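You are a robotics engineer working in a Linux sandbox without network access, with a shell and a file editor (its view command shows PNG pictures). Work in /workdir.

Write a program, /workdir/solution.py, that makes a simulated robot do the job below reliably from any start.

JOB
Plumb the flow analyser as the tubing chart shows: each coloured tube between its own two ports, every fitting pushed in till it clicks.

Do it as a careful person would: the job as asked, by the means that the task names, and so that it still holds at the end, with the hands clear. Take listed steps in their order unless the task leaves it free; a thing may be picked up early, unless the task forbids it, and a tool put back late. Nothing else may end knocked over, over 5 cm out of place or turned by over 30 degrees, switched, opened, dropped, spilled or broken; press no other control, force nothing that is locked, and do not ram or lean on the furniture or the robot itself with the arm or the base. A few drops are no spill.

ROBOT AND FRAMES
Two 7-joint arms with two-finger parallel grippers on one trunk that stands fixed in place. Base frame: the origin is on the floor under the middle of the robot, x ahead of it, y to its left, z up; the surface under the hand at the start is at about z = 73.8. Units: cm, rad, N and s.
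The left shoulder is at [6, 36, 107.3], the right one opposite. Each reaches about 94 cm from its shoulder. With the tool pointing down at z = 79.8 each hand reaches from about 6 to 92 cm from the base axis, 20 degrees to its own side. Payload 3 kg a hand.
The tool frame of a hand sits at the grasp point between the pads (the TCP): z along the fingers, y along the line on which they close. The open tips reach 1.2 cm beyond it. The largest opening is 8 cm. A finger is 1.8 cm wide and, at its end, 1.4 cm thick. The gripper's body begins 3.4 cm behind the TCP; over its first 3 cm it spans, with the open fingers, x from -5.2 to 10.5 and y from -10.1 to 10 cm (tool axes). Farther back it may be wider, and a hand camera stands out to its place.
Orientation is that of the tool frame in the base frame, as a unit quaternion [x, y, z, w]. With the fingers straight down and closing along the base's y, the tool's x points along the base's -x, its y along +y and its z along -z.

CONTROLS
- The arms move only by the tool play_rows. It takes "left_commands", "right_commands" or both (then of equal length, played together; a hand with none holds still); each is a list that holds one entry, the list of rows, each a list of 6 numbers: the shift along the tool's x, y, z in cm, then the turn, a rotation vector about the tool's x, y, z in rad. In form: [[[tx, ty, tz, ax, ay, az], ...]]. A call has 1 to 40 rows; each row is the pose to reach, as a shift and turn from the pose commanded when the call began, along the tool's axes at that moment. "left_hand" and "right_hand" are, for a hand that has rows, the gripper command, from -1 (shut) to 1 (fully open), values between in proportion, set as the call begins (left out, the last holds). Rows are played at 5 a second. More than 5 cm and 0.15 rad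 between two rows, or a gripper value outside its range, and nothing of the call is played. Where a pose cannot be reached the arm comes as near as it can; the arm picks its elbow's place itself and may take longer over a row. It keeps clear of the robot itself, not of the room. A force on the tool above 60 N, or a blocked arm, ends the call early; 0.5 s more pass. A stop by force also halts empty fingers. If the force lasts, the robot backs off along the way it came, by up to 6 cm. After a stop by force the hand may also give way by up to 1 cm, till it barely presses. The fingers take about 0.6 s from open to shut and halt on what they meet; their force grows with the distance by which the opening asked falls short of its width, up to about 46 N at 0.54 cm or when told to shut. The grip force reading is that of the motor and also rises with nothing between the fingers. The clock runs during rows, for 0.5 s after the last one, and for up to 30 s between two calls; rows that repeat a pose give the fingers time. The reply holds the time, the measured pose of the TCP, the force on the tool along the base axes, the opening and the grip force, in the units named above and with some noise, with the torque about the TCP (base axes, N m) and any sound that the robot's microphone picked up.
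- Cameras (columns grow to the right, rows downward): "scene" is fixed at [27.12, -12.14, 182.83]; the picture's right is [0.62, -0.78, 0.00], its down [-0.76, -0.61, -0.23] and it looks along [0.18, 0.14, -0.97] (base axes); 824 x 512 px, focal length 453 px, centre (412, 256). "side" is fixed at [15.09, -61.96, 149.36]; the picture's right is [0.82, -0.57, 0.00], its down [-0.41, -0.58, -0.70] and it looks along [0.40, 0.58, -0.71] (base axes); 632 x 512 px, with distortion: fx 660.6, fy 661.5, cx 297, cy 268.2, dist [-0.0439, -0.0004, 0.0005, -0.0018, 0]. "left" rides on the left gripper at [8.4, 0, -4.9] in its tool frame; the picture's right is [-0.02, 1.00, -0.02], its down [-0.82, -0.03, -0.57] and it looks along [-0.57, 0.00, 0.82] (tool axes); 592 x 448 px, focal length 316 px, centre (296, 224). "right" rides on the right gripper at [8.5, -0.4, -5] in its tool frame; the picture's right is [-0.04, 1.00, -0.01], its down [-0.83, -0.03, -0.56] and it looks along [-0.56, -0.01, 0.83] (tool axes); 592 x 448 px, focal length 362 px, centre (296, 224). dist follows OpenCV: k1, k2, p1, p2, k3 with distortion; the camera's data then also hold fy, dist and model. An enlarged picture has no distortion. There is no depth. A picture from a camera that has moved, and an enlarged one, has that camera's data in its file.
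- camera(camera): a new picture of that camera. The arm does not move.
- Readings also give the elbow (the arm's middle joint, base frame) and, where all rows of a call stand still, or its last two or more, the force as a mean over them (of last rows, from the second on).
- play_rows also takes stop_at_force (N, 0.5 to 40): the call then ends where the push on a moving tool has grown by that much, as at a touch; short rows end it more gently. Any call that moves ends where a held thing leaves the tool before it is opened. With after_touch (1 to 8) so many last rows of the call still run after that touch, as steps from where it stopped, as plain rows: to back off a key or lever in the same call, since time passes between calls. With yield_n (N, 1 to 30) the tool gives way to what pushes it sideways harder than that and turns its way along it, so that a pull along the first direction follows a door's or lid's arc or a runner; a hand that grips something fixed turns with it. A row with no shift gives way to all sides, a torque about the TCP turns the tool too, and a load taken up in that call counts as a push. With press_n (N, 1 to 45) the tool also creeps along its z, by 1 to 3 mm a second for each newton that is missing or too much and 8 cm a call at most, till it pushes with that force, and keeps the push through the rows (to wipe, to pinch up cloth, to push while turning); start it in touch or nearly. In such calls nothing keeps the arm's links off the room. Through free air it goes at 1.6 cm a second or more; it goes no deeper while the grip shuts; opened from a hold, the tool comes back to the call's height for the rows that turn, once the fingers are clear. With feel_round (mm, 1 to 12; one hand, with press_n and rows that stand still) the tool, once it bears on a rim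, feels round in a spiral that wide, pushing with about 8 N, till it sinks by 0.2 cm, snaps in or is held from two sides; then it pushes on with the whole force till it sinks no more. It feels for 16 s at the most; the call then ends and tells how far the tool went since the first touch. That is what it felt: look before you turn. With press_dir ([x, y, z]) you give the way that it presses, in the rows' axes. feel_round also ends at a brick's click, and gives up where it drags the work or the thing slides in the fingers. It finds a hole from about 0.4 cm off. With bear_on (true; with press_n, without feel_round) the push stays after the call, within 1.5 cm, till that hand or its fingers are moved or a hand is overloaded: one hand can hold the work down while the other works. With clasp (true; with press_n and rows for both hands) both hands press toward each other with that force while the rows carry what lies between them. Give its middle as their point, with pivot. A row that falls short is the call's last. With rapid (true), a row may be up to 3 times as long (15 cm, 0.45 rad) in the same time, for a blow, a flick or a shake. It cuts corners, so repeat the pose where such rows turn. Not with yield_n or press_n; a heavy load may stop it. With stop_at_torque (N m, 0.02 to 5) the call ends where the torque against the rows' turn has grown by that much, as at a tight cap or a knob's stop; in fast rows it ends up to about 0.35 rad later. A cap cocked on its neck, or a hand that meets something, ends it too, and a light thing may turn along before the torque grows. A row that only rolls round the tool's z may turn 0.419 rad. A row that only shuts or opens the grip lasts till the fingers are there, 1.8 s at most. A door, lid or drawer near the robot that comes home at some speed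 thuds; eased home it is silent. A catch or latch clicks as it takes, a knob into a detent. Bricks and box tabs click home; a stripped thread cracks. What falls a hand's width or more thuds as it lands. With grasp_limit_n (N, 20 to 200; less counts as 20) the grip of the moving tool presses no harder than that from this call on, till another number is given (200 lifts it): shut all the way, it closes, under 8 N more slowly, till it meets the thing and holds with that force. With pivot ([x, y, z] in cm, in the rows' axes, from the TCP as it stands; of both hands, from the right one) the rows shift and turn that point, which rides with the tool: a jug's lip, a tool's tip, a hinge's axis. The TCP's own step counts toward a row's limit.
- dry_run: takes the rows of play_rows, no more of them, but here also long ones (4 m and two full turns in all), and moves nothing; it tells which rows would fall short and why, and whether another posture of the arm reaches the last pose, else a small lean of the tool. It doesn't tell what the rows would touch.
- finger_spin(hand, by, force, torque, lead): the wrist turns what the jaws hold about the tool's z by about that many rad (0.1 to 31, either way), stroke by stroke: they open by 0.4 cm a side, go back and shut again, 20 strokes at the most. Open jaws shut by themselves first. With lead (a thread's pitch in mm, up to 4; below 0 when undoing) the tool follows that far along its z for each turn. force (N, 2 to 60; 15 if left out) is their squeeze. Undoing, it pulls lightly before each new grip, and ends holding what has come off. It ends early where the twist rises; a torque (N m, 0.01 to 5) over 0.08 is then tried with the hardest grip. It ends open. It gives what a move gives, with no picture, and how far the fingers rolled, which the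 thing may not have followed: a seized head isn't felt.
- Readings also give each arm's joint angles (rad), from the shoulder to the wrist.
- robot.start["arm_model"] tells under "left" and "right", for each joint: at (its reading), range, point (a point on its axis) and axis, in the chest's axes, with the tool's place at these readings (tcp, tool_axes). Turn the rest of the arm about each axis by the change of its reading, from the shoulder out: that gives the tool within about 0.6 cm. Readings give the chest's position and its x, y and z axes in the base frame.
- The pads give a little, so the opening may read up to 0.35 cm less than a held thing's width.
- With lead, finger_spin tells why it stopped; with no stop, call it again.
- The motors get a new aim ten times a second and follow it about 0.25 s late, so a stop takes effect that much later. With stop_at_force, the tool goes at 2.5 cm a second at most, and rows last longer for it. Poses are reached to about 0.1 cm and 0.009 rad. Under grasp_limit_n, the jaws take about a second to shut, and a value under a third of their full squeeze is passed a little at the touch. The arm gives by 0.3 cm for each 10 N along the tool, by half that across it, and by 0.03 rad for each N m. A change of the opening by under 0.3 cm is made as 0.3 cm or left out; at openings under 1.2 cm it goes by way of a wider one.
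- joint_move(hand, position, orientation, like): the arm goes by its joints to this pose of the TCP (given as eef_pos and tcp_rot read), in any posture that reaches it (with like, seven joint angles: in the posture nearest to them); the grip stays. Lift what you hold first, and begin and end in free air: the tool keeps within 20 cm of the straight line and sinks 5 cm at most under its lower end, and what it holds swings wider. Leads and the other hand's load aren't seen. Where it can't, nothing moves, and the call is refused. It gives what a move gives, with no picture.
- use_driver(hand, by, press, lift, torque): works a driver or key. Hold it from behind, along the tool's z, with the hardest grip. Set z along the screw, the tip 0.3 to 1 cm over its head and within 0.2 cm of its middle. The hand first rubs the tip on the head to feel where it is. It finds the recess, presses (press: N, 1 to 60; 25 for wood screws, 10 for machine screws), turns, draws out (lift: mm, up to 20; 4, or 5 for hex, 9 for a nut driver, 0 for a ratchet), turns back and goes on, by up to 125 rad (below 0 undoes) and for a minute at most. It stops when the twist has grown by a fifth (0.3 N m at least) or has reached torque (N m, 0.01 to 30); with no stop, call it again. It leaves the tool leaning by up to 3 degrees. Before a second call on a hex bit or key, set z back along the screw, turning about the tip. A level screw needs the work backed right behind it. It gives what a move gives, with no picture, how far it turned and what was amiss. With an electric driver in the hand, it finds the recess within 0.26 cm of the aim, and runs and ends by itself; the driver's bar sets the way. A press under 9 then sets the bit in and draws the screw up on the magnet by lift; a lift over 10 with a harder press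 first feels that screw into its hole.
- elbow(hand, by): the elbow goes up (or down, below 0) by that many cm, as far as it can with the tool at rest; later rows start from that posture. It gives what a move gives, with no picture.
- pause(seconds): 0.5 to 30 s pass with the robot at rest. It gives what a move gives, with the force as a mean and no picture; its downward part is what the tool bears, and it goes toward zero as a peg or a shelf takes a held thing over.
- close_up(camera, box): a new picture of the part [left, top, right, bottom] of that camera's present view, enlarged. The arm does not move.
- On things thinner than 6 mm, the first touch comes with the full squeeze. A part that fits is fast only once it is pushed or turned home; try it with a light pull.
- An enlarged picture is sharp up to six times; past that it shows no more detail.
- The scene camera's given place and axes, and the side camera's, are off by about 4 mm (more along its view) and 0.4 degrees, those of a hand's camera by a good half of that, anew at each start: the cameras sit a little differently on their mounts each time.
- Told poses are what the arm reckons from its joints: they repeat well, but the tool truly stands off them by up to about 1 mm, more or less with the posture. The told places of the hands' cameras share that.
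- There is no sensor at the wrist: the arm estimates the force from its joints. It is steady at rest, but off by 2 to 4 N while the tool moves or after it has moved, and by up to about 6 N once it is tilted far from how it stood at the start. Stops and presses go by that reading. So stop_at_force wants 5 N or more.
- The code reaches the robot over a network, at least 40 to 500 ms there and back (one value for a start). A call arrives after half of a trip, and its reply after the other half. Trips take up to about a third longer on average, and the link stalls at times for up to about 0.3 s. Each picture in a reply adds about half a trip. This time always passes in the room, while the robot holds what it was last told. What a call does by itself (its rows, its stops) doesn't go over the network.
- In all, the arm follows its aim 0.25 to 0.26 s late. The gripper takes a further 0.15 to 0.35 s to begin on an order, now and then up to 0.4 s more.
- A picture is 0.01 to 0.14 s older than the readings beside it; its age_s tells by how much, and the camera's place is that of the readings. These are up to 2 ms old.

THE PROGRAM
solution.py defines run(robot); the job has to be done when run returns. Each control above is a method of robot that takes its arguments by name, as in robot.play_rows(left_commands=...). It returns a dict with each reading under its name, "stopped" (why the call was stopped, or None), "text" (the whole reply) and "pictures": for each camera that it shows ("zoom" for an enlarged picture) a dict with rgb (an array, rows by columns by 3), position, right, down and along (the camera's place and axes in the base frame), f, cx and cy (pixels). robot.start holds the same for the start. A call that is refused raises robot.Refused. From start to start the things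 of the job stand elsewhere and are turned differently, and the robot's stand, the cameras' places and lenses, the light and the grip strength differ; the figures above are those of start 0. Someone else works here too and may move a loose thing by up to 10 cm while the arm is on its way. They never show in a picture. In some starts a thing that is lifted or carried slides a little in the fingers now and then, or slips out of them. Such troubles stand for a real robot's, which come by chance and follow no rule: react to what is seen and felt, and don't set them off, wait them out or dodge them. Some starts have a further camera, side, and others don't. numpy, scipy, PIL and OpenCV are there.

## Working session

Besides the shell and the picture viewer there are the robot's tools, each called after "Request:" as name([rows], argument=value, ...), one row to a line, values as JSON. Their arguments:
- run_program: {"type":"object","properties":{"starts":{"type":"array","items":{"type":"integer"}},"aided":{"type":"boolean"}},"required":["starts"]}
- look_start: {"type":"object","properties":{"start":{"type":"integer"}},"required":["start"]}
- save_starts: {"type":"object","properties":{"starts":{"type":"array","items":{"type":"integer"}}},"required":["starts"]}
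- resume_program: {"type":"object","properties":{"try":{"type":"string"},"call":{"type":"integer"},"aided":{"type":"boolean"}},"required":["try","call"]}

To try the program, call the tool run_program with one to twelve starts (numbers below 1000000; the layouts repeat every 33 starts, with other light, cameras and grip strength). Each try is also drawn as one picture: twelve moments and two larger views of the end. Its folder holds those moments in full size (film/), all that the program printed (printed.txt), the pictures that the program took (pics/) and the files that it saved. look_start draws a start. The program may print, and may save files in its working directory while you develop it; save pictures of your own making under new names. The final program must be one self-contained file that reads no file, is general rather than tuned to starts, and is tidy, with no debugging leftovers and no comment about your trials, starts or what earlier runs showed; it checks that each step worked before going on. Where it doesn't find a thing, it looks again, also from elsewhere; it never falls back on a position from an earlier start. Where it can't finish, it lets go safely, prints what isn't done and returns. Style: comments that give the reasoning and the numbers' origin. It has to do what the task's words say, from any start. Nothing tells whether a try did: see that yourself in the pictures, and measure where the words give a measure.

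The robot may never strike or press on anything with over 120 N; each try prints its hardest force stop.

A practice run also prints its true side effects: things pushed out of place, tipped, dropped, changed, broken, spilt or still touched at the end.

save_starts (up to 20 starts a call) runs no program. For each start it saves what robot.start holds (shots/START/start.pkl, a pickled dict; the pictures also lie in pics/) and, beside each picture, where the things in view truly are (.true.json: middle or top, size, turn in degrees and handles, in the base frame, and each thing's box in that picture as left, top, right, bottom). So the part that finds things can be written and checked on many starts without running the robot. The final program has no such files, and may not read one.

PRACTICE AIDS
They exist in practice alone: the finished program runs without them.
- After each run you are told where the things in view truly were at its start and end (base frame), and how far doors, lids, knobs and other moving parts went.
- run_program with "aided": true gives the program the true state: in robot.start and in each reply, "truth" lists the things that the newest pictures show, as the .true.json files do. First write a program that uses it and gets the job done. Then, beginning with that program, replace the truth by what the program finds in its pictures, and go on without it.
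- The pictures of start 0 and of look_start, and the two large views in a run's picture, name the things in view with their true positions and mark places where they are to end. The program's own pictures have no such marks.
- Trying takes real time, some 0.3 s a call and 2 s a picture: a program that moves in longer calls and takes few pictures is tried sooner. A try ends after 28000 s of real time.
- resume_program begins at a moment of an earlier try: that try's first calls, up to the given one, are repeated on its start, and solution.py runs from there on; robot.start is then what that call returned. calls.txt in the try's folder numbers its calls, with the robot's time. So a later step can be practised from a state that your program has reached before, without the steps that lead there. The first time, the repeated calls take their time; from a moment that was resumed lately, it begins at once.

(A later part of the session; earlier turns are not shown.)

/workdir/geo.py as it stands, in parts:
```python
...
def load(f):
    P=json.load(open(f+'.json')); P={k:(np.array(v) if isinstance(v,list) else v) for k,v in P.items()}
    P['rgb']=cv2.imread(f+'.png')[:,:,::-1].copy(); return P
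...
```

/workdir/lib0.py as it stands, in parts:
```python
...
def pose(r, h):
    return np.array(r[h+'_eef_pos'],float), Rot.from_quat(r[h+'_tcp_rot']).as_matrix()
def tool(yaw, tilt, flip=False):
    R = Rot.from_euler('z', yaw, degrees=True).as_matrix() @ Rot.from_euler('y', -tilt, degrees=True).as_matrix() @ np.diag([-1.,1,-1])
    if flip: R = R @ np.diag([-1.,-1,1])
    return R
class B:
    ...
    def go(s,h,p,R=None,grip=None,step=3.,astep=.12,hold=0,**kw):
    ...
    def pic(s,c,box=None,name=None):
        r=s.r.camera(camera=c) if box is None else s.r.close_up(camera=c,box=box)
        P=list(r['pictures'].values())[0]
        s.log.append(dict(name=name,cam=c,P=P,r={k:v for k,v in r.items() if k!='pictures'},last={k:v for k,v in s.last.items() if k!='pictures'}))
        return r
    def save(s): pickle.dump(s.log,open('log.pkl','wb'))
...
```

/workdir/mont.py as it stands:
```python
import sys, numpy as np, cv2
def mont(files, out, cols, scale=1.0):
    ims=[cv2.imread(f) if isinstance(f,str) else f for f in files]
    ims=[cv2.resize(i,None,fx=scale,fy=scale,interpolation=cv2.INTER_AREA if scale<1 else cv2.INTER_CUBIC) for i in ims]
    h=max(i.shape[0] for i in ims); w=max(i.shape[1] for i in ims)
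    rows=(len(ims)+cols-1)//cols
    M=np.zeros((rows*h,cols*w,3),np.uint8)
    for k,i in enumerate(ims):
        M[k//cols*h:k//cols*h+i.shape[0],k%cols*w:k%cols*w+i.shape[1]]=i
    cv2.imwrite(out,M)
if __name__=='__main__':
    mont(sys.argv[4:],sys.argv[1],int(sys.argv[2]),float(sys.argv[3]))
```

View /workdir/my/a.png

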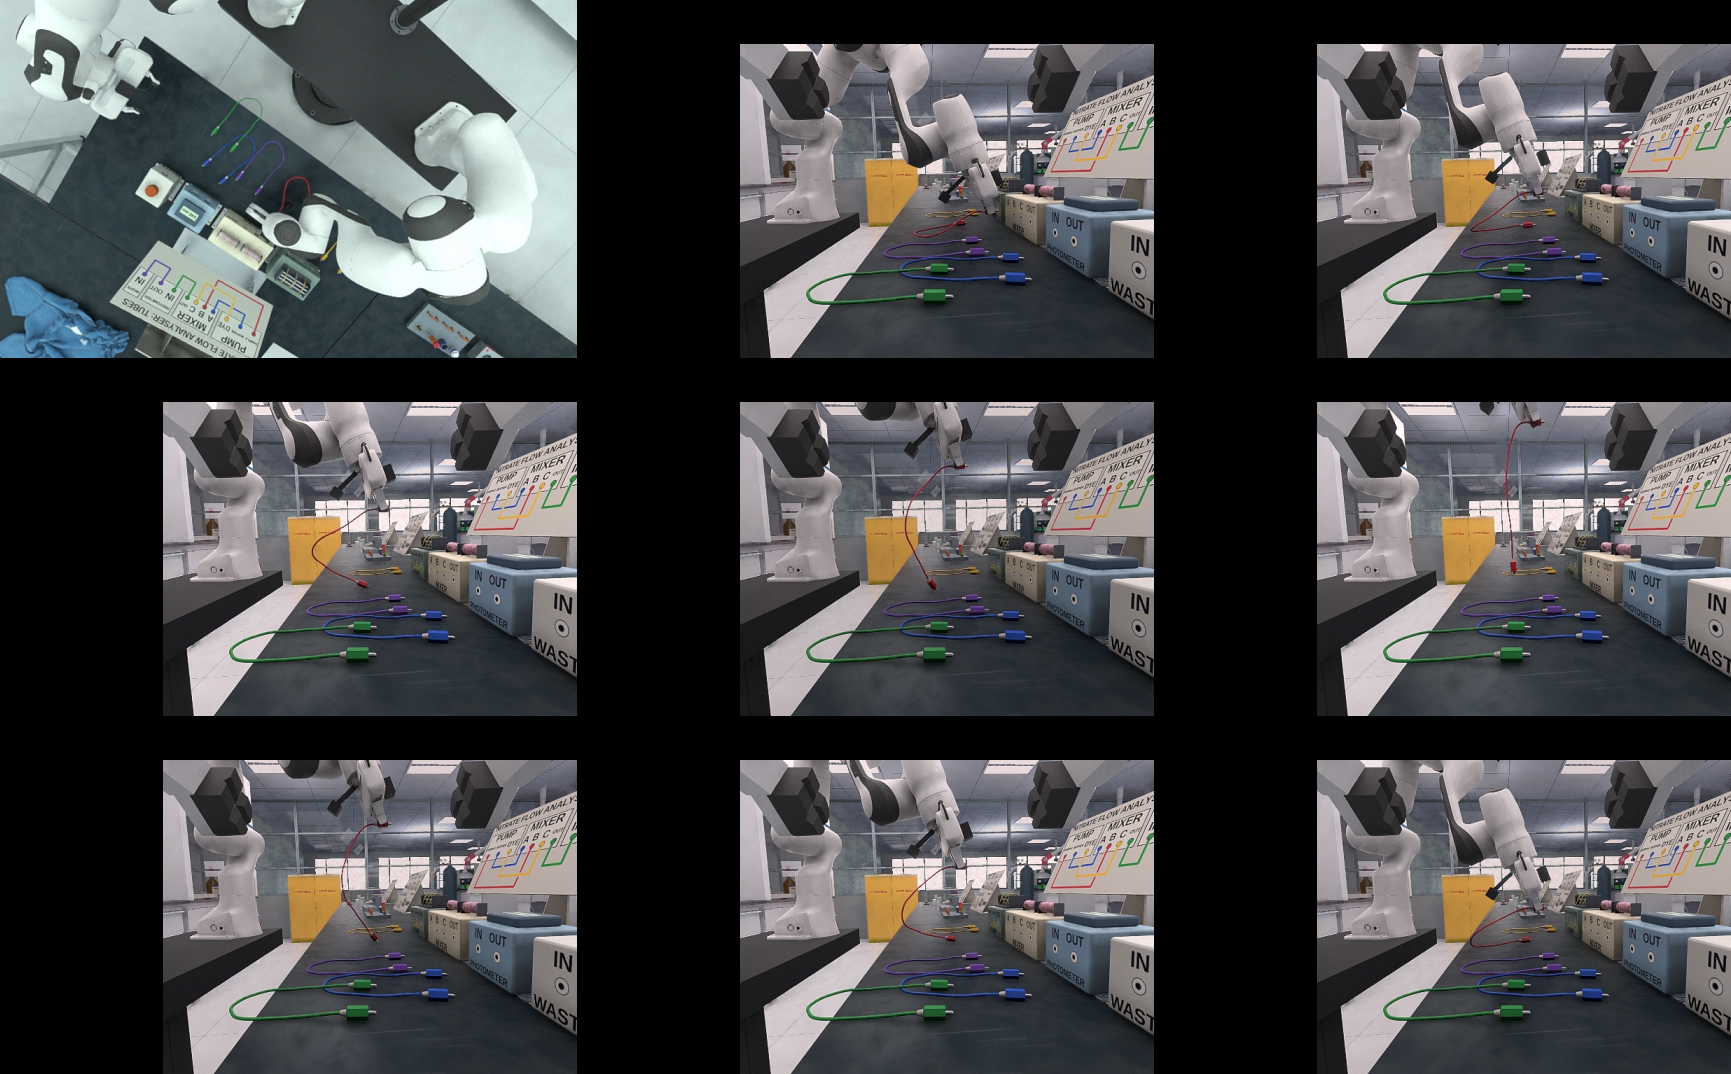

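```bash
cd /workdir; python3 - <<'E'
import json,pickle,numpy as np
from lib0 import *
np.set_printoptions(precision=2,suppress=True)
for s in range(20):
    d=pickle.load(open(f'shots/{s}/start.pkl','rb'))
    o=[]
    for h in('left','right'):
        p,R=pose(d,h); P=d['pictures'][h]
        o.append(f"{R.T@(P['position']-p)} {R.T@P['along']} {P.get('dist','')} {P.get('model','')}")
    t=json.load(open(f'shots/{s}/pics/000_scene.true.json'))['things']
    print(s,*o,sorted(set(x['size'][2] for x in t if 'fitting' in x['name'])), 'side' in d['pictures'])
E
```

```text
0 [ 8.38 -0.04 -4.8 ] [-0.57  0.    0.82]   [ 8.59 -0.4  -4.98] [-0.56 -0.02  0.83]   [4.2] True
1 [ 8.91 -0.39 -5.  ] [-0.55 -0.02  0.84]   [ 8.28 -0.04 -5.  ] [-0.56 -0.04  0.83]   [4.3] True
2 [ 8.82 -0.33 -4.94] [-0.59 -0.07  0.81]   [ 8.76  0.35 -5.06] [-0.56 -0.05  0.83]   [4.2] True
3 [ 9.21  0.47 -5.  ] [-0.59  0.05  0.81]   [ 8.39 -0.05 -4.94] [-0.6   0.03  0.8 ]   [4.3] True
4 [ 8.97  0.55 -5.25] [-0.5  -0.05  0.86]   [ 9.23 -0.48 -5.06] [-0.5   0.02  0.87]   [4.2] True
5 [ 8.54 -0.36 -5.05] [-0.51 -0.05  0.86]   [ 9.36 -0.21 -5.28] [-0.52 -0.05  0.85]   [4.3] True
6 [ 8.37  0.25 -4.76] [-0.59 -0.02  0.81]   [ 9.25  0.52 -5.33] [-0.62 -0.01  0.78]   [4.1] True
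7 [ 8.52  0.21 -5.06] [-0.61 -0.03  0.79]   [ 9.01 -0.34 -5.11] [-0.56  0.05  0.83]   [4.3] True
8 [ 8.45  0.06 -5.09] [-0.61 -0.05  0.79]   [ 8.86  0.52 -5.08] [-0.5  -0.03  0.86]   [4.3] True
9 [ 8.6  -0.15 -5.14] [-0.52 -0.03  0.85]   [ 8.51 -0.36 -4.92] [-0.52  0.    0.85]   [4.1] True
10 [ 9.02  0.33 -5.19] [-0.62  0.06  0.78]   [ 8.78  0.11 -5.03] [-0.58  0.02  0.82]   [4.0] True
11 [ 8.7   0.54 -5.3 ] [-0.53  0.03  0.85]   [ 8.35 -0.02 -5.01] [-0.49 -0.04  0.87]   [4.0] True
12 [ 9.12  0.54 -4.76] [-0.56 -0.06  0.83]   [ 8.49  0.42 -5.23] [-0.52 -0.03  0.85]   [4.3] True
13 [ 8.94 -0.33 -4.92] [-0.53 -0.05  0.85]   [ 8.79 -0.14 -5.41] [-0.57 -0.05  0.82]   [4.3] True
14 [ 8.85 -0.04 -5.35] [-0.62 -0.    0.79]   [ 8.53 -0.22 -5.03] [-0.57  0.02  0.82]   [4.0] True
15 [ 9.18  0.32 -4.98] [-0.61  0.06  0.79]   [ 8.4   0.13 -4.89] [-0.55 -0.    0.83]   [4.3] True
16 [ 8.39 -0.46 -5.05] [-0.49 -0.06  0.87]   [ 8.58 -0.01 -5.09] [-0.55 -0.04  0.83]   [4.1] True
17 [ 8.91  0.39 -4.9 ] [-0.5  -0.02  0.86]   [ 8.99  0.2  -5.37] [-0.57 -0.04  0.82]   [4.3] True
18 [ 9.06 -0.12 -5.15] [-0.49 -0.03  0.87]   [ 8.82 -0.46 -5.16] [-0.56  0.04  0.83]   [4.3] True
19 [ 8.9  -0.23 -5.42] [-0.51  0.05  0.86]   [ 8.48  0.6  -4.95] [-0.6   0.04  0.8 ]   [4.1] True
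```

```bash
cd /workdir
cat lib0.py > solution.py; cat >> solution.py <<'E'
def aim(b,h,eye,tgt,yaw=0):
    p,R=pose(b.r.start,h); P=b.r.start['pictures'][h]
    off=R.T@(P['position']-p); al=R.T@P['along']
    d=np.array(tgt,float)-eye; f=np.array([np.cos(np.radians(yaw)),np.sin(np.radians(yaw)),0])
    tilt=np.degrees(np.arctan2(d@f,-d[2])-np.arctan2(-al[0],al[2]))
    R=tool(yaw,tilt); b.go(h,np.array(eye)-R@off,R)
def run(robot):
    b=B(robot)
    for h,s in(('left',1),('right',-1)):
        aim(b,h,[38,24*s,102],[75,14*s,78],-12*s); 
    for h in('left','right'): b.pic(h,name='far')
    aim(b,'left',[48,12,112],[94,0,96],-14); b.pic('left',name='chart')
    for h,s in(('left',1),('right',-1)):
        aim(b,h,[45,23*s,116],[56,23*s,74],0); 
    for h in('left','right'): b.pic(h,name='over')
    b.save()
E
```

```text
(no output)
```

Request:
run_program(starts=[3,4,9,12,15,16], aided=true)

```text
start 3: the program ran to its end; ended at 12 s after 10 calls; force stops 0; side effects: none; picture: runs/010_start3/film.png
truly, at the start (base frame, cm): red analyser tube middle [51.1, 29.6, 73.8]; red tube fitting middle [62.0, 27.0, 74.2], turned -124.0 degrees; red tube fitting middle [57.3, 20.2, 74.1], turned -125.0 degrees; blue analyser tube middle [45.1, -9.4, 73.7]; blue tube fitting middle [51.4, -0.1, 74.1], turned -56.0 degrees; blue tube fitting middle [56.1, -7.0, 74.1], turned -56.0 degrees; yellow analyser tube middle [54.2, 36.0, 73.8]; yellow tube fitting middle [63.0, 42.8, 74.1], turned -75.0 degrees; yellow tube fitting middle [65.6, 34.7, 74.1], turned -75.0 degrees; green analyser tube middle [52.9, -25.1, 73.7]; green tube fitting middle [60.7, -16.9, 74.1], turned -66.0 degrees; green tube fitting middle [64.1, -24.6, 74.1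], turned -66.0 degrees; purple analyser tube middle [54.1, 11.2, 73.7]; purple tube fitting middle [65.4, 11.4, 74.1], turned -111.0 degrees; purple tube fitting middle [62.5, 3.6, 74.1], turned -111.0 degrees
truly, at the end (base frame, cm): red analyser tube middle [51.1, 29.6, 73.8]; red tube fitting middle [62.0, 27.0, 74.2], turned -124.0 degrees; red tube fitting middle [57.3, 20.2, 74.1], turned -125.0 degrees; blue analyser tube middle [45.1, -9.4, 73.7]; blue tube fitting middle [51.4, -0.1, 74.1], turned -56.0 degrees; blue tube fitting middle [56.1, -7.0, 74.1], turned -56.0 degrees; yellow analyser tube middle [54.2, 36.0, 73.8]; yellow tube fitting middle [63.0, 42.8, 74.1], turned -75.0 degrees; yellow tube fitting middle [65.6, 34.7, 74.1], turned -75.0 degrees; green analyser tube middle [52.9, -25.1, 73.7]; green tube fitting middle [60.7, -16.9, 74.1], turned -66.0 degrees; green tube fitting middle [64.1, -24.6, 74.1], turned -66.0 degrees; purple analyser tube middle [54.1, 11.2, 73.7]; purple tube fitting middle [65.4, 11.4, 74.1], turned -111.0 degrees; purple tube fitting middle [62.5, 3.6, 74.1], turned -111.0 degrees
left t 1.4 at [ 48.    21.4  100.78] err [-0.08  0.02  0.03] [0.003 0.003 0.004] F [1.1, 0.9, -0.6] op 7.99 0.1
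right t 3.7 at [ 47.42 -21.9  100.34] err [ 0.03  0.05 -0.07] [ 0.003 -0.002 -0.003] F [-1.7, -2.3, 0.0] op 7.99 0.2
left t 6.3 at [ 57.94   9.05 113.29] err [-0.05  0.02  0.08] [-0.003 -0.001 -0.   ] F [1.1, 0.5, 0.2] op 7.99 0.1
left t 9.0 at [ 51.67  22.55 108.02] err [-0.05  0.02  0.06] [-0.006 -0.     0.003] F [-0.1, 0.2, -0.6] op 7.99 0.1
right t 11.1 at [ 50.92 -22.94 108.29] err [0.01 0.01 0.03] [-0.002  0.    -0.002] F [-0.9, -0.2, -1.6] op 7.99 0.0

start 4: the program ran to its end; ended at 11 s after 10 calls; force stops 0; side effects: none; picture: runs/010_start4/film.png
truly, at the start (base frame, cm): red analyser tube middle [54.7, 13.4, 74.7]; red tube fitting middle [64.5, 18.9, 75.0], turned -84.0 degrees; red tube fitting middle [65.3, 10.5, 75.0], turned -84.0 degrees; blue analyser tube middle [48.9, -14.2, 74.6]; blue tube fitting middle [58.1, -7.7, 75.0], turned -76.0 degrees; blue tube fitting middle [60.0, -15.9, 75.0], turned -76.0 degrees; yellow analyser tube middle [40.0, 31.7, 74.6]; yellow tube fitting middle [51.1, 33.2, 75.0], turned -105.0 degrees; yellow tube fitting middle [49.0, 25.0, 75.0], turned -105.0 degrees; green analyser tube middle [47.2, -34.1, 74.6]; green tube fitting middle [57.4, -29.4, 75.0], turned -87.0 degrees; green tube fitting middle [57.8, -37.7, 75.0], turned -87.0 degrees; purple analyser tube middle [45.0, 9.6, 74.6]; purple tube fitting middle [56.2, 10.0, 75.0], turned -110.0 degrees; purple tube fitting middle [53.4, 2.1, 75.0], turned -110.0 degrees; tubing chart middle [93.6, 7.6, 90.1], turned -100.0 degrees
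truly, at the end (base frame, cm): red analyser tube middle [54.7, 13.4, 74.7]; red tube fitting middle [64.5, 18.9, 75.0], turned -84.0 degrees; red tube fitting middle [65.3, 10.5, 75.0], turned -84.0 degrees; blue analyser tube middle [48.9, -14.2, 74.6]; blue tube fitting middle [58.1, -7.7, 75.0], turned -76.0 degrees; blue tube fitting middle [60.0, -15.9, 75.0], turned -76.0 degrees; yellow analyser tube middle [40.0, 31.7, 74.6]; yellow tube fitting middle [51.1, 33.2, 75.0], turned -105.0 degrees; yellow tube fitting middle [49.0, 25.0, 75.0], turned -105.0 degrees; green analyser tube middle [47.2, -34.1, 74.6]; green tube fitting middle [57.4, -29.4, 75.0], turned -87.0 degrees; green tube fitting middle [57.8, -37.7, 75.0], turned -87.0 degrees; purple analyser tube middle [45.0, 9.6, 74.6]; purple tube fitting middle [56.2, 10.0, 75.0], turned -110.0 degrees; purple tube fitting middle [53.4, 2.1, 75.0], turned -110.0 degrees
left t 1.8 at [ 48.    21.28 101.49] err [-0.04 -0.02 -0.03] [-0.004 -0.006 -0.002] F [0.3, 0.6, -0.2] op 8.0 0.2
right t 3.5 at [ 48.13 -21.32 101.88] err [-0.07  0.02 -0.01] [ 0.003 -0.002  0.004] F [1.9, -1.2, 1.2] op 8.0 0.1
left t 6.2 at [ 57.75   8.94 113.96] err [-0.02 -0.06  0.01] [0.004 0.002 0.002] F [-0.5, -0.1, -0.2] op 8.0 0.0
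left t 8.8 at [ 52.25  22.42 108.6 ] err [ 0.02 -0.03  0.06] [-0.002  0.001  0.002] F [1.1, 0.5, -0.9] op 8.0 0.1
right t 11.0 at [ 52.57 -22.61 108.73] err [-0.02 -0.09  0.02] [ 0.003 -0.001  0.004] F [-0.8, -0.6, -0.5] op 8.0 0.1

start 9: the program ran to its end; ended at 11 s after 10 calls; force stops 0; side effects: none; picture: runs/010_start9/film.png
truly, at the start (base frame, cm): red analyser tube middle [46.4, 10.0, 74.0]; red tube fitting middle [57.6, 10.8, 74.4], turned -108.0 degrees; red tube fitting middle [55.0, 2.8, 74.4], turned -108.0 degrees; blue analyser tube middle [53.1, -16.4, 74.1]; blue tube fitting middle [63.9, -19.5, 74.4], turned -128.0 degrees; blue tube fitting middle [58.7, -26.2, 74.4], turned -128.0 degrees; yellow analyser tube middle [55.3, 17.7, 74.0]; yellow tube fitting middle [66.3, 19.6, 74.4], turned -102.0 degrees; yellow tube fitting middle [64.5, 11.4, 74.4], turned -102.0 degrees; green analyser tube middle [43.2, -41.7, 74.0]; green tube fitting middle [54.3, -43.0, 74.4], turned -119.0 degrees; green tube fitting middle [50.3, -50.4, 74.4], turned -119.0 degrees; purple analyser tube middle [46.5, -10.2, 74.0]; purple tube fitting middle [57.3, -7.1, 74.4], turned -96.0 degrees; purple tube fitting middle [56.4, -15.4, 74.4], turned -96.0 degrees
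truly, at the end (base frame, cm): red analyser tube middle [46.4, 10.0, 74.0]; red tube fitting middle [57.6, 10.8, 74.4], turned -108.0 degrees; red tube fitting middle [55.0, 2.8, 74.4], turned -108.0 degrees; blue analyser tube middle [53.1, -16.4, 74.1]; blue tube fitting middle [63.9, -19.5, 74.4], turned -128.0 degrees; blue tube fitting middle [58.7, -26.2, 74.4], turned -128.0 degrees; yellow analyser tube middle [55.3, 17.7, 74.0]; yellow tube fitting middle [66.3, 19.6, 74.4], turned -102.0 degrees; yellow tube fitting middle [64.5, 11.4, 74.4], turned -102.0 degrees; green analyser tube middle [43.2, -41.7, 74.0]; green tube fitting middle [54.3, -43.0, 74.4], turned -119.0 degrees; green tube fitting middle [50.3, -50.4, 74.4], turned -119.0 degrees; purple analyser tube middle [46.5, -10.2, 74.0]; purple tube fitting middle [57.3, -7.1, 74.4], turned -96.0 degrees; purple tube fitting middle [56.4, -15.4, 74.4], turned -96.0 degrees; tubing chart middle [89.9, -17.0, 90.5], turned -100.0 degrees
left t 2.0 at [ 47.79  22.06 101.23] err [-0.01 -0.01 -0.01] [ 0.003  0.001 -0.004] F [-0.8, -0.1, 1.2] op 8.01 0.1
right t 4.0 at [ 47.49 -21.66 101.42] err [-0.03 -0.05  0.01] [-0.005 -0.001 -0.003] F [-1.3, -0.6, 0.6] op 8.01 0.0
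left t 6.3 at [ 57.61   9.66 113.58] err [-0.02 -0.09 -0.01] [-0.002  0.001  0.003] F [-1.6, 1.3, 0.6] op 8.01 0.1
left t 9.0 at [ 51.7   23.12 108.62] err [-0.06 -0.03  0.02] [ 0.    -0.001  0.002] F [0.1, 1.4, 1.1] op 8.01 0.0
right t 11.0 at [ 51.7  -22.62 108.85] err [-0.05  0.02 -0.  ] [0.    0.001 0.   ] F [-0.9, 1.4, 0.7] op 8.01 0.1

start 12: the program ran to its end; ended at 14 s after 10 calls; force stops 0; side effects: none; picture: runs/010_start12/film.png
truly, at the start (base frame, cm): red analyser tube middle [54.2, -3.3, 75.0]; red tube fitting middle [63.9, 2.6, 75.5], turned -81.0 degrees; red tube fitting middle [65.2, -5.7, 75.5], turned -81.0 degrees; blue analyser tube middle [47.3, -31.3, 75.3]; blue tube fitting middle [58.0, -29.9, 75.5], turned -100.0 degrees; blue tube fitting middle [56.6, -38.2, 75.5], turned -100.0 degrees; yellow analyser tube middle [49.0, 20.9, 75.0]; yellow tube fitting middle [60.1, 22.8, 75.5], turned -102.0 degrees; yellow tube fitting middle [58.3, 14.6, 75.5], turned -102.0 degrees; green analyser tube middle [38.9, -34.5, 75.0]; green tube fitting middle [49.5, -38.3, 75.5], turned -131.0 degrees; green tube fitting middle [44.0, -44.6, 75.5], turned -131.0 degrees; purple analyser tube middle [52.5, -21.5, 75.0]; purple tube fitting middle [63.2, -17.9, 75.5], turned -93.0 degrees; purple tube fitting middle [62.7, -26.3, 75.5], turned -93.0 degrees
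truly, at the end (base frame, cm): red analyser tube middle [54.2, -3.3, 75.0]; red tube fitting middle [63.9, 2.6, 75.5], turned -81.0 degrees; red tube fitting middle [65.2, -5.7, 75.5], turned -81.0 degrees; blue analyser tube middle [47.3, -31.3, 75.3]; blue tube fitting middle [58.0, -29.9, 75.5], turned -100.0 degrees; blue tube fitting middle [56.6, -38.2, 75.5], turned -100.0 degrees; yellow analyser tube middle [49.0, 20.9, 75.0]; yellow tube fitting middle [60.1, 22.8, 75.5], turned -102.0 degrees; yellow tube fitting middle [58.3, 14.6, 75.5], turned -102.0 degrees; green analyser tube middle [38.9, -34.5, 75.0]; green tube fitting middle [49.5, -38.3, 75.5], turned -131.0 degrees; green tube fitting middle [44.0, -44.6, 75.5], turned -131.0 degrees; purple analyser tube middle [52.5, -21.5, 75.0]; purple tube fitting middle [63.2, -17.9, 75.5], turned -93.0 degrees; purple tube fitting middle [62.7, -26.3, 75.5], turned -93.0 degrees
left t 1.7 at [ 47.86  21.29 101.28] err [-0.07 -0.05 -0.06] [-0.    -0.005  0.005] F [1.1, -0.4, 2.3] op 7.99 0.1
right t 3.7 at [ 47.76 -22.38 101.16] err [-0.04 -0.03  0.07] [-0.001 -0.002 -0.002] F [1.3, 0.0, -1.6] op 7.99 0.1
left t 7.0 at [ 57.76   9.04 113.79] err [0.05 0.02 0.04] [ 0.001  0.002 -0.003] F [0.6, 1.3, 0.7] op 7.99 0.0
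left t 10.2 at [ 52.05  22.48 108.44] err [ 0.02  0.02 -0.04] [-0.    -0.    -0.002] F [2.0, -0.6, -0.4] op 7.99 0.1
right t 12.5 at [ 51.61 -23.53 108.55] err [-0.   -0.11  0.01] [ 0.003 -0.    -0.005] F [0.9, 0.3, -1.5] op 7.99 0.0

start 15: the program ran to its end; ended at 11 s after 10 calls; force stops 0; side effects: none; picture: runs/010_start15/film.png
truly, at the start (base frame, cm): red analyser tube middle [57.5, 2.8, 74.8]; red tube fitting middle [64.8, 11.5, 75.2], turned -62.0 degrees; red tube fitting middle [68.7, 4.1, 75.2], turned -62.0 degrees; blue analyser tube middle [65.1, -22.7, 74.8]; blue tube fitting middle [74.3, -16.2, 75.2], turned -76.0 degrees; blue tube fitting middle [76.3, -24.3, 75.2], turned -76.0 degrees; yellow analyser tube middle [59.8, 25.7, 74.8]; yellow tube fitting middle [71.1, 26.0, 75.2], turned -111.0 degrees; yellow tube fitting middle [68.2, 18.1, 75.2], turned -111.0 degrees; green analyser tube middle [68.1, -45.0, 74.8]; green tube fitting middle [78.4, -40.4, 75.2], turned -88.0 degrees; green tube fitting middle [78.7, -48.8, 75.2], turned -88.0 degrees; purple analyser tube middle [62.0, -8.6, 74.8]; purple tube fitting middle [70.0, -0.7, 75.2], turned -67.0 degrees; purple tube fitting middle [73.3, -8.4, 75.2], turned -67.0 degrees
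truly, at the end (base frame, cm): red analyser tube middle [57.5, 2.8, 74.8]; red tube fitting middle [64.8, 11.5, 75.2], turned -62.0 degrees; red tube fitting middle [68.7, 4.1, 75.2], turned -62.0 degrees; blue analyser tube middle [65.1, -22.7, 74.8]; blue tube fitting middle [74.3, -16.2, 75.2], turned -76.0 degrees; blue tube fitting middle [76.3, -24.3, 75.2], turned -76.0 degrees; yellow analyser tube middle [59.8, 25.7, 74.8]; yellow tube fitting middle [71.1, 26.0, 75.2], turned -111.0 degrees; yellow tube fitting middle [68.2, 18.1, 75.2], turned -111.0 degrees; green analyser tube middle [68.1, -45.0, 74.8]; green tube fitting middle [78.4, -40.4, 75.2], turned -88.0 degrees; green tube fitting middle [78.7, -48.8, 75.2], turned -88.0 degrees; purple analyser tube middle [62.0, -8.6, 74.8]; purple tube fitting middle [70.0, -0.7, 75.2], turned -67.0 degrees; purple tube fitting middle [73.3, -8.4, 75.2], turned -67.0 degrees
left t 1.6 at [ 48.01  21.52 100.53] err [-0.04 -0.02  0.  ] [-0.003 -0.002 -0.001] F [-1.0, -2.0, -3.1] op 8.0 0.0
right t 3.2 at [ 47.55 -22.14 101.02] err [ 0.07 -0.02  0.03] [-0.004 -0.001  0.001] F [1.1, 0.1, 1.4] op 8.0 0.1
left t 5.7 at [ 58.05   9.15 112.98] err [ 0.04 -0.02  0.  ] [ 0.     0.002 -0.003] F [-1.4, 0.9, -1.5] op 8.0 0.0
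left t 8.6 at [ 51.49  22.68 107.84] err [-0.03  0.   -0.  ] [ 0.    -0.005  0.002] F [-1.9, -1.3, -1.0] op 8.0 0.2
right t 10.9 at [ 51.36 -23.09 108.65] err [0.01 0.04 0.01] [-0.004 -0.004  0.001] F [0.2, 0.0, 0.2] op 8.0 0.0

start 16: the program ran to its end; ended at 10 s after 10 calls; force stops 0; side effects: none; picture: runs/010_start16/film.png
truly, at the start (base frame, cm): red analyser tube middle [51.2, 9.5, 73.4]; red tube fitting middle [59.5, 17.0, 73.8], turned -70.0 degrees; red tube fitting middle [62.4, 9.1, 73.8], turned -70.0 degrees; blue analyser tube middle [49.6, -17.7, 73.4]; blue tube fitting middle [58.2, -10.5, 73.8], turned -72.0 degrees; blue tube fitting middle [60.7, -18.5, 73.8], turned -72.0 degrees; yellow analyser tube middle [43.7, 31.6, 73.4]; yellow tube fitting middle [54.9, 31.0, 73.8], turned -115.0 degrees; yellow tube fitting middle [51.3, 23.4, 73.8], turned -115.0 degrees; green analyser tube middle [62.3, -31.9, 73.4]; green tube fitting middle [72.5, -27.2, 73.8], turned -87.0 degrees; green tube fitting middle [72.9, -35.6, 73.8], turned -87.0 degrees; purple analyser tube middle [57.1, -0.7, 73.4]; purple tube fitting middle [68.1, 1.2, 73.8], turned -102.0 degrees; purple tube fitting middle [66.3, -7.0, 73.8], turned -102.0 degrees; tubing chart middle [97.2, -8.8, 89.2], turned -82.0 degrees
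truly, at the end (base frame, cm): red analyser tube middle [51.2, 9.5, 73.4]; red tube fitting middle [59.5, 17.0, 73.8], turned -70.0 degrees; red tube fitting middle [62.4, 9.1, 73.8], turned -70.0 degrees; blue analyser tube middle [49.6, -17.7, 73.4]; blue tube fitting middle [58.2, -10.5, 73.8], turned -72.0 degrees; blue tube fitting middle [60.7, -18.5, 73.8], turned -72.0 degrees; yellow analyser tube middle [43.7, 31.6, 73.4]; yellow tube fitting middle [54.9, 31.0, 73.8], turned -115.0 degrees; yellow tube fitting middle [51.3, 23.4, 73.8], turned -115.0 degrees; green analyser tube middle [62.3, -31.9, 73.4]; green tube fitting middle [72.5, -27.2, 73.8], turned -87.0 degrees; green tube fitting middle [72.9, -35.6, 73.8], turned -87.0 degrees; purple analyser tube middle [57.1, -0.7, 73.4]; purple tube fitting middle [68.1, 1.2, 73.8], turned -102.0 degrees; purple tube fitting middle [66.3, -7.0, 73.8], turned -102.0 degrees
left t 1.6 at [ 47.64  22.41 101.51] err [-0.03 -0.01 -0.03] [-0.005 -0.002 -0.002] F [0.1, -1.5, -0.1] op 7.99 0.0
right t 3.1 at [ 47.65 -21.95 100.86] err [-0.05 -0.02 -0.07] [ 0.002 -0.009  0.002] F [1.1, -2.2, -2.1] op 7.99 0.0
left t 5.3 at [ 57.47  10.1  113.86] err [ 0.02 -0.02  0.03] [0.004 0.003 0.005] F [1.5, -1.3, -1.2] op 7.99 0.1
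left t 7.7 at [ 51.75  23.44 109.07] err [-0.06 -0.02  0.11] [ 0.    -0.001  0.   ] F [0.4, -2.0, 0.0] op 7.99 0.2
right t 9.8 at [ 51.48 -22.96 108.44] err [-0.02  0.03  0.01] [-0.     0.001 -0.002] F [-0.3, 0.8, -1.2] op 7.99 0.1
```

```bash
cd /workdir; ls runs; python3 - <<'E'
import pickle,glob
from mont import mont
ims=[]
for d in sorted(glob.glob('runs/01[0-5]*')):
    L=pickle.load(open(d+'/log.pkl','rb'))
    ims+=[l['P']['rgb'][::-1,::-1,::-1].copy() for l in L]
mont(ims,'my/a.png',5,0.62)
E
```

```text
002_start0
003_start0
004_start0
005_start0
006_start0
007_start0
008_start0
009_start0
010_start12
010_start15
010_start16
010_start3
010_start4
010_start9
```

View /workdir/my/a.png

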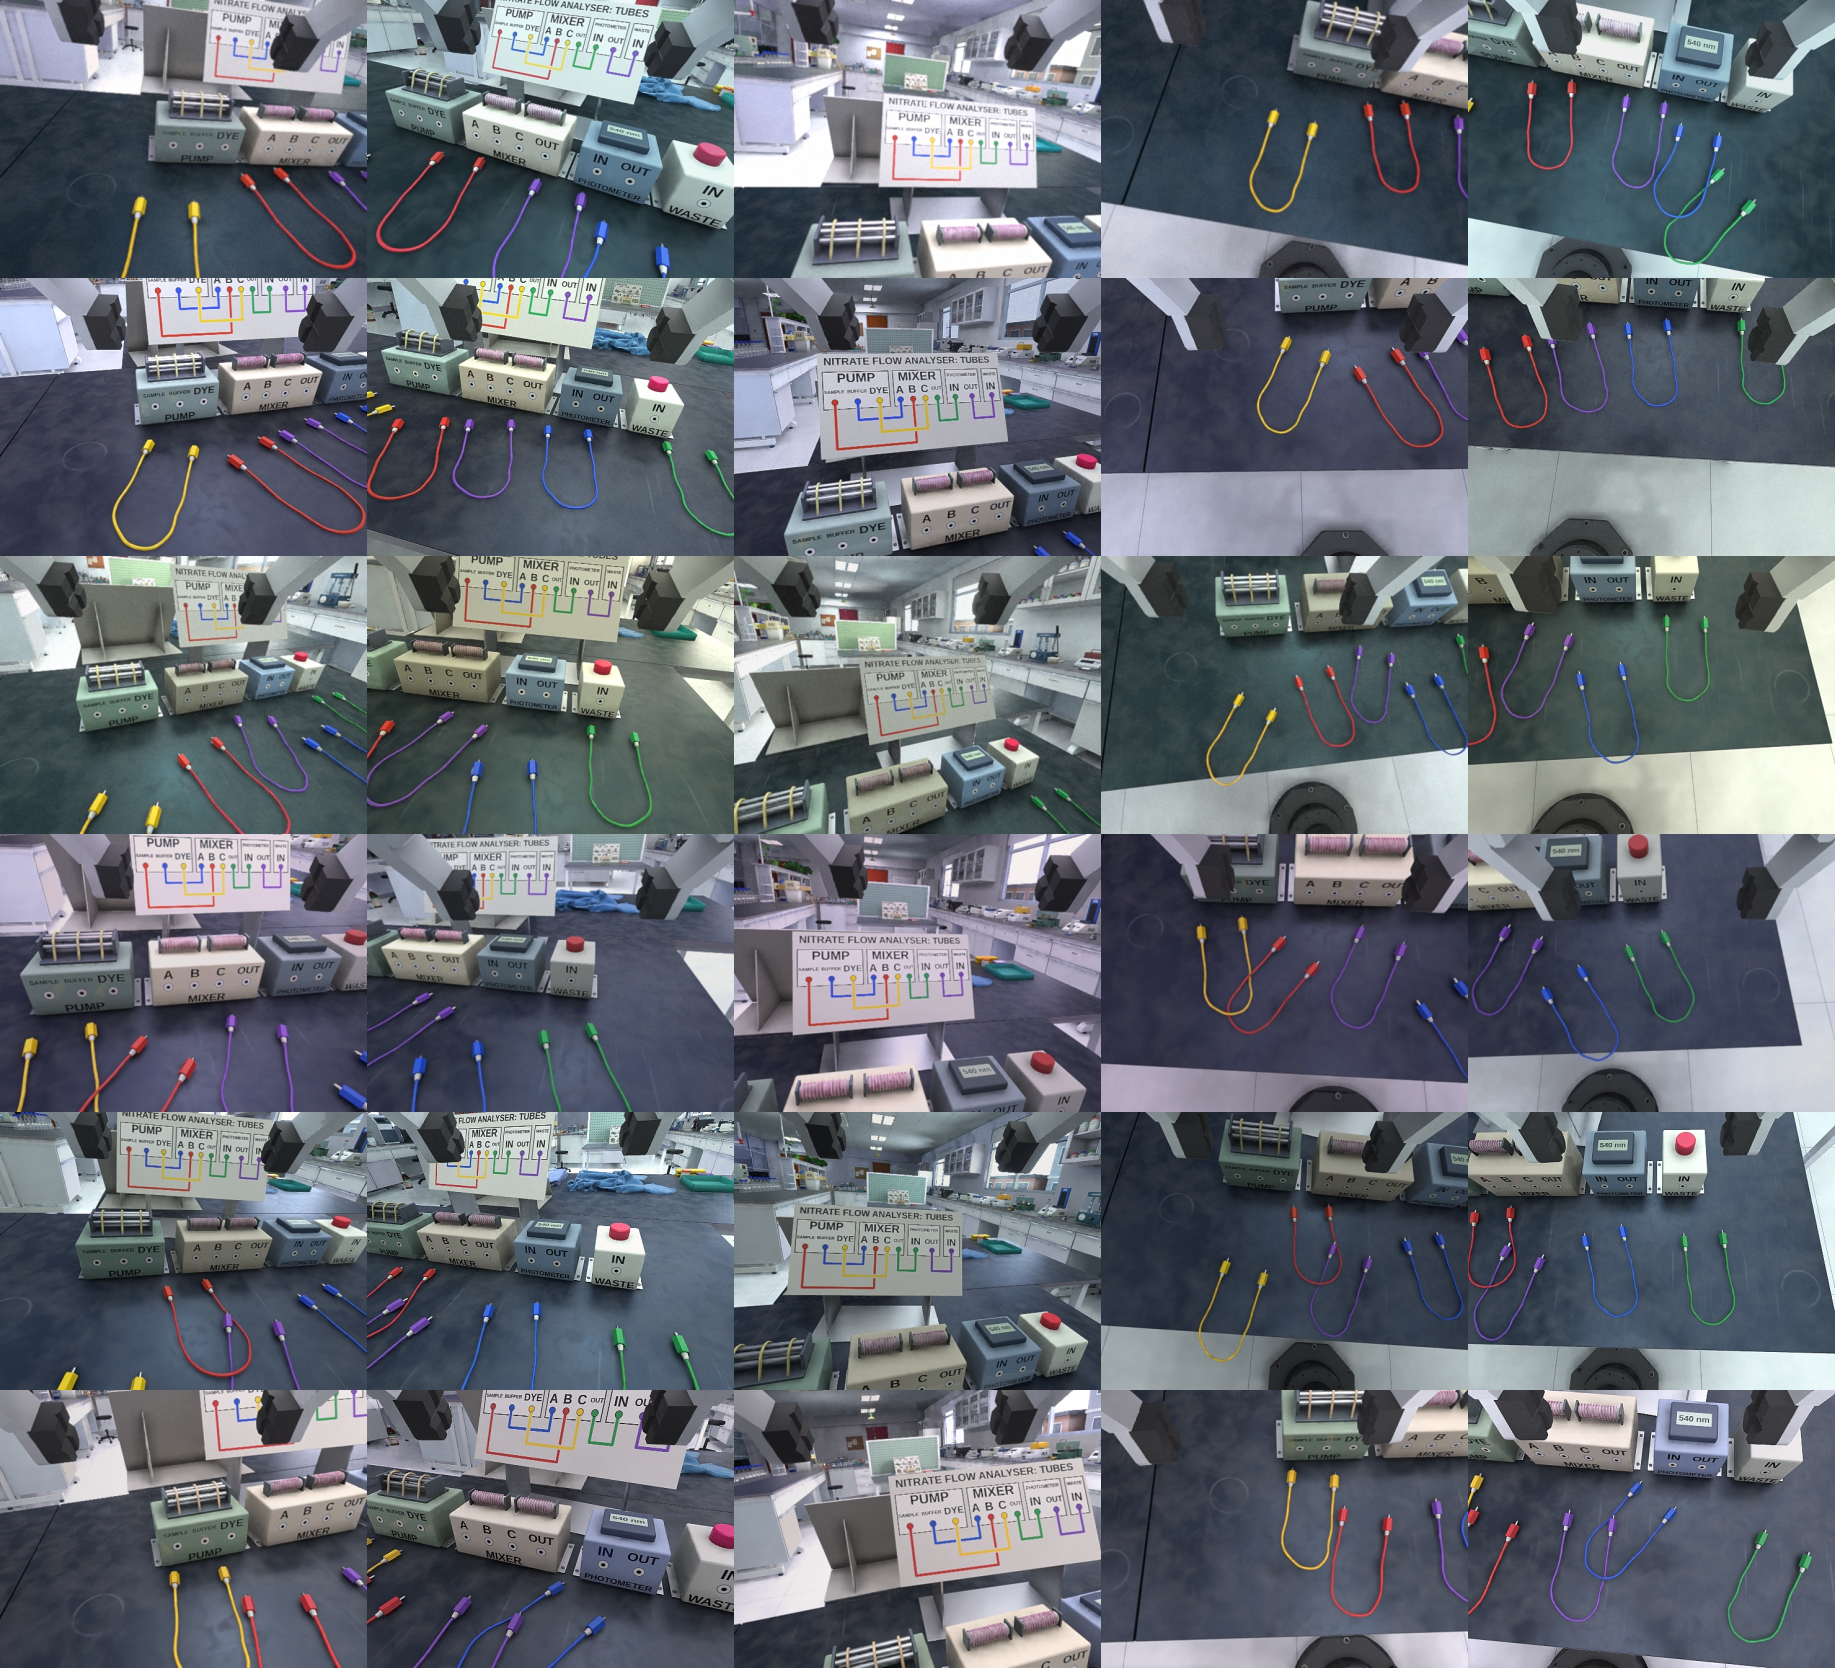

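```bash
cd /workdir
cat > vis.py <<'E'
import numpy as np, cv2
from scipy.spatial.transform import Rotation as Rot
UP=np.array([0,0,1.])
def unit(v):
    v=np.asarray(v,float); return v/np.linalg.norm(v,axis=-1,keepdims=True)
class View:
    def __init__(s,P,fix=np.zeros(6)):
        s.rgb=P['rgb']; s.f=P['f']; s.c=np.array([P['cx'],P['cy']])
        A=np.array([P['right'],P['down'],P['along']],float).T
        s.eye=np.array(P['position'])+A@fix[:3]; s.A=A@Rot.from_rotvec(fix[3:]).as_matrix()
    def project(s,X):
        q=(np.asarray(X)-s.eye)@s.A
        return s.c+s.f*q[...,:2]/np.maximum(q[...,2:],1e-3)
    def rays(s,uv):
        q=(np.asarray(uv,float)-s.c)/s.f
        return unit(np.concatenate([q,np.ones_like(q[...,:1])],-1)@s.A.T)
    def on_plane(s,uv,n,c):
        d=s.rays(uv); return s.eye+d*((c-s.eye@n)/(d@n))[...,None]
def sample(img,uv):
    uv=np.asarray(uv,np.float32)
    return cv2.remap(img,uv[...,0],uv[...,1],cv2.INTER_LINEAR)
def find_ports(v,z,side=np.array([0,1.,0])):
    g=cv2.cvtColor(v.rgb,cv2.COLOR_RGB2GRAY).astype(np.float32)
    b=cv2.GaussianBlur(g,(0,0),1.5)
    ys,xs=np.nonzero((b==cv2.erode(b,np.ones((5,5))))&(b<0.85*cv2.blur(g,(25,25))))
    uv=np.c_[xs,ys].astype(float); uv=uv[v.rays(uv)[:,2]<-0.15]
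    X=v.on_plane(uv,UP,z)
    a=np.arange(16)*np.pi/8; circ=np.outer(np.cos(a),side)+np.outer(np.sin(a),UP)
    t=np.linspace(-.5,.5,15); G=(t[:,None,None]*side+t[None,:,None]*UP).reshape(-1,3); G=G[np.linalg.norm(G,axis=1)<=.52]
    for _ in range(4):
        p=sample(g,v.project(X[:,None]+G)); lo=p.min(1,keepdims=True); hi=p.max(1,keepdims=True)
        w=np.clip((lo+0.7*(hi-lo)-p)/(0.4*(hi-lo)+1e-3),0,1)+1e-6
        X=X+w@G/w.sum(1,keepdims=True)
    ring=sample(g,v.project(X[:,None]+0.57*circ)); core=sample(g,v.project(X[:,None]+0.12*circ)).max(1)
    sc=(ring.min(1)-core)/(ring.max(1)+10)
    out=[]
    for i in np.argsort(-sc):
        if sc[i]>0.15 and all(np.linalg.norm(X[i]-X[j])>1.5 for j in out): out.append(i)
    return v.project(X[out]),sc[out]
E
python3 - <<'E'
import pickle,glob
from vis import *
np.set_printoptions(precision=1,suppress=True)
for d in sorted(glob.glob('runs/010*')):
    L=pickle.load(open(d+'/log.pkl','rb'))
    for l in L[:2]:
        v=View(l['P']); uv,sc=find_ports(v,78.4); X=v.on_plane(uv,UP,78.4)
        o=np.argsort(-X[:,1])
        print(d[-7:],' '.join(f'({X[i,0]:.0f},{X[i,1]:.0f}){sc[i]:.2f}' for i in o))
# colour statistics at true fitting centres
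import json,collections
S=collections.defaultdict(list)
for s in range(20):
    D=pickle.load(open(f'shots/{s}/start.pkl','rb'))
    for h in('left','right'):
        v=View(D['pictures'][h]); hsv=cv2.cvtColor(cv2.blur(v.rgb,(3,3)).astype(np.float32)/255,cv2.COLOR_RGB2HSV)
        for t in json.load(open(f'shots/{s}/pics/000_{h}.true.json'))['things']:
            if 'fitting' in t['name']:
                u=np.round(v.project(t['centre'])).astype(int)
                if 3<u[0]<588 and 3<u[1]<320: S[t['name'][:3]].append(hsv[u[1],u[0]])
                u=np.round(v.project(np.array(t['centre'])+[1,2.5,0])).astype(int)
                if 3<u[0]<588 and 3<u[1]<320: S['table'].append(hsv[u[1],u[0]])
np.set_printoptions(precision=2,suppress=True)
for k,a in S.items():
    a=np.array(a); 
    if k=='red': a[:,0]=(a[:,0]+180)%360-180
    a=np.c_[a,a[:,1]*a[:,2]]
    print(k,len(a),*np.percentile(a,[0,5,50,95,100],axis=0).T)
E
```

```text
start12 (112,36)0.19 (141,34)0.16 (163,24)0.17 (72,16)0.64 (71,11)0.61 (71,5)0.60 (70,-4)0.53 (69,-9)0.47 (69,-14)0.42 (69,-20)0.40
start12 (125,72)0.17 (71,8)0.71 (70,-2)0.77 (70,-7)0.79 (69,-12)0.84 (68,-18)0.84 (67,-28)0.86 (67,-34)0.86 (66,-46)0.88
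start15 (111,48)0.31 (80,24)0.88 (80,19)0.83 (81,13)0.83 (81,3)0.81 (82,-1)0.82 (82,-6)0.78 (82,-12)0.76
start15 (80,25)0.80 (80,20)0.72 (81,14)0.82 (81,5)0.84 (81,-0)0.86 (81,-5)0.85 (82,-10)0.85 (82,-20)0.83 (82,-26)0.85 (83,-37)0.85
start16 (145,65)0.17 (146,56)0.28 (134,55)0.28 (106,52)0.33 (70,32)0.67 (70,27)0.62 (72,13)0.55
start16 (72,11)0.74 (72,7)0.76 (73,3)0.76 (73,-2)0.75 (75,-12)0.81 (75,-17)0.80 (76,-28)0.77
_start3 (108,51)0.29 (70,41)0.81 (70,36)0.79 (70,31)0.81 (70,22)0.77 (71,17)0.78 (71,13)0.72 (71,8)0.71 (72,-2)0.66 (72,-7)0.63
_start3 (70,20)0.51 (71,16)0.53 (71,11)0.56 (71,6)0.56 (72,-20)0.72
_start4 (154,52)0.29 (111,44)0.38 (141,43)0.31 (153,42)0.34 (72,32)0.83 (72,27)0.81 (72,22)0.82 (71,12)0.75 (71,7)0.82 (71,2)0.76 (71,-3)0.78 (70,-31)0.56
_start4 (71,13)0.71 (71,8)0.73 (71,4)0.81 (70,-2)0.83 (70,-12)0.82 (70,-18)0.81 (69,-29)0.87
_start9 (99,40)0.27 (112,38)0.40 (142,36)0.35 (156,35)0.34 (183,33)0.30 (166,26)0.25 (70,18)0.80 (69,13)0.70 (69,8)0.78 (68,-2)0.77 (68,-6)0.72 (67,-10)0.69 (67,-15)0.68
_start9 (70,17)0.71 (69,12)0.66 (69,8)0.67 (68,-2)0.81 (68,-7)0.83 (68,-11)0.84 (67,-16)0.84 (66,-27)0.87 (66,-32)0.89 (65,-43)0.83
red 56 [-4.49 -2.95  2.3   7.92  8.69] [0.52 0.53 0.65 0.8  0.86] [0.56 0.61 0.82 0.99 1.  ] [0.41 0.44 0.52 0.61 0.64]
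table 262 [158.57 180.   212.73 237.22 268.97] [0.09 0.13 0.24 0.37 0.56] [0.15 0.2  0.32 0.49 0.6 ] [0.02 0.04 0.07 0.16 0.3 ]
blu 51 [220.   221.17 224.78 230.89 231.71] [0.48 0.56 0.65 0.81 0.82] [0.6  0.67 0.87 1.   1.  ] [0.42 0.45 0.56 0.64 0.7 ]
yel 40 [41.75 44.93 50.25 60.17 64.5 ] [0.45 0.5  0.71 0.8  0.82] [0.72 0.85 0.93 1.   1.  ] [0.41 0.47 0.66 0.79 0.8 ]
pur 74 [259.22 260.87 267.06 275.35 279.56] [0.4  0.46 0.55 0.65 0.68] [0.47 0.52 0.69 0.91 1.  ] [0.26 0.28 0.39 0.46 0.49]
gre 37 [132.63 133.88 141.03 149.14 156.36] [0.44 0.49 0.55 0.67 0.7 ] [0.47 0.51 0.69 0.84 0.9 ] [0.29 0.3  0.38 0.48 0.49]
```

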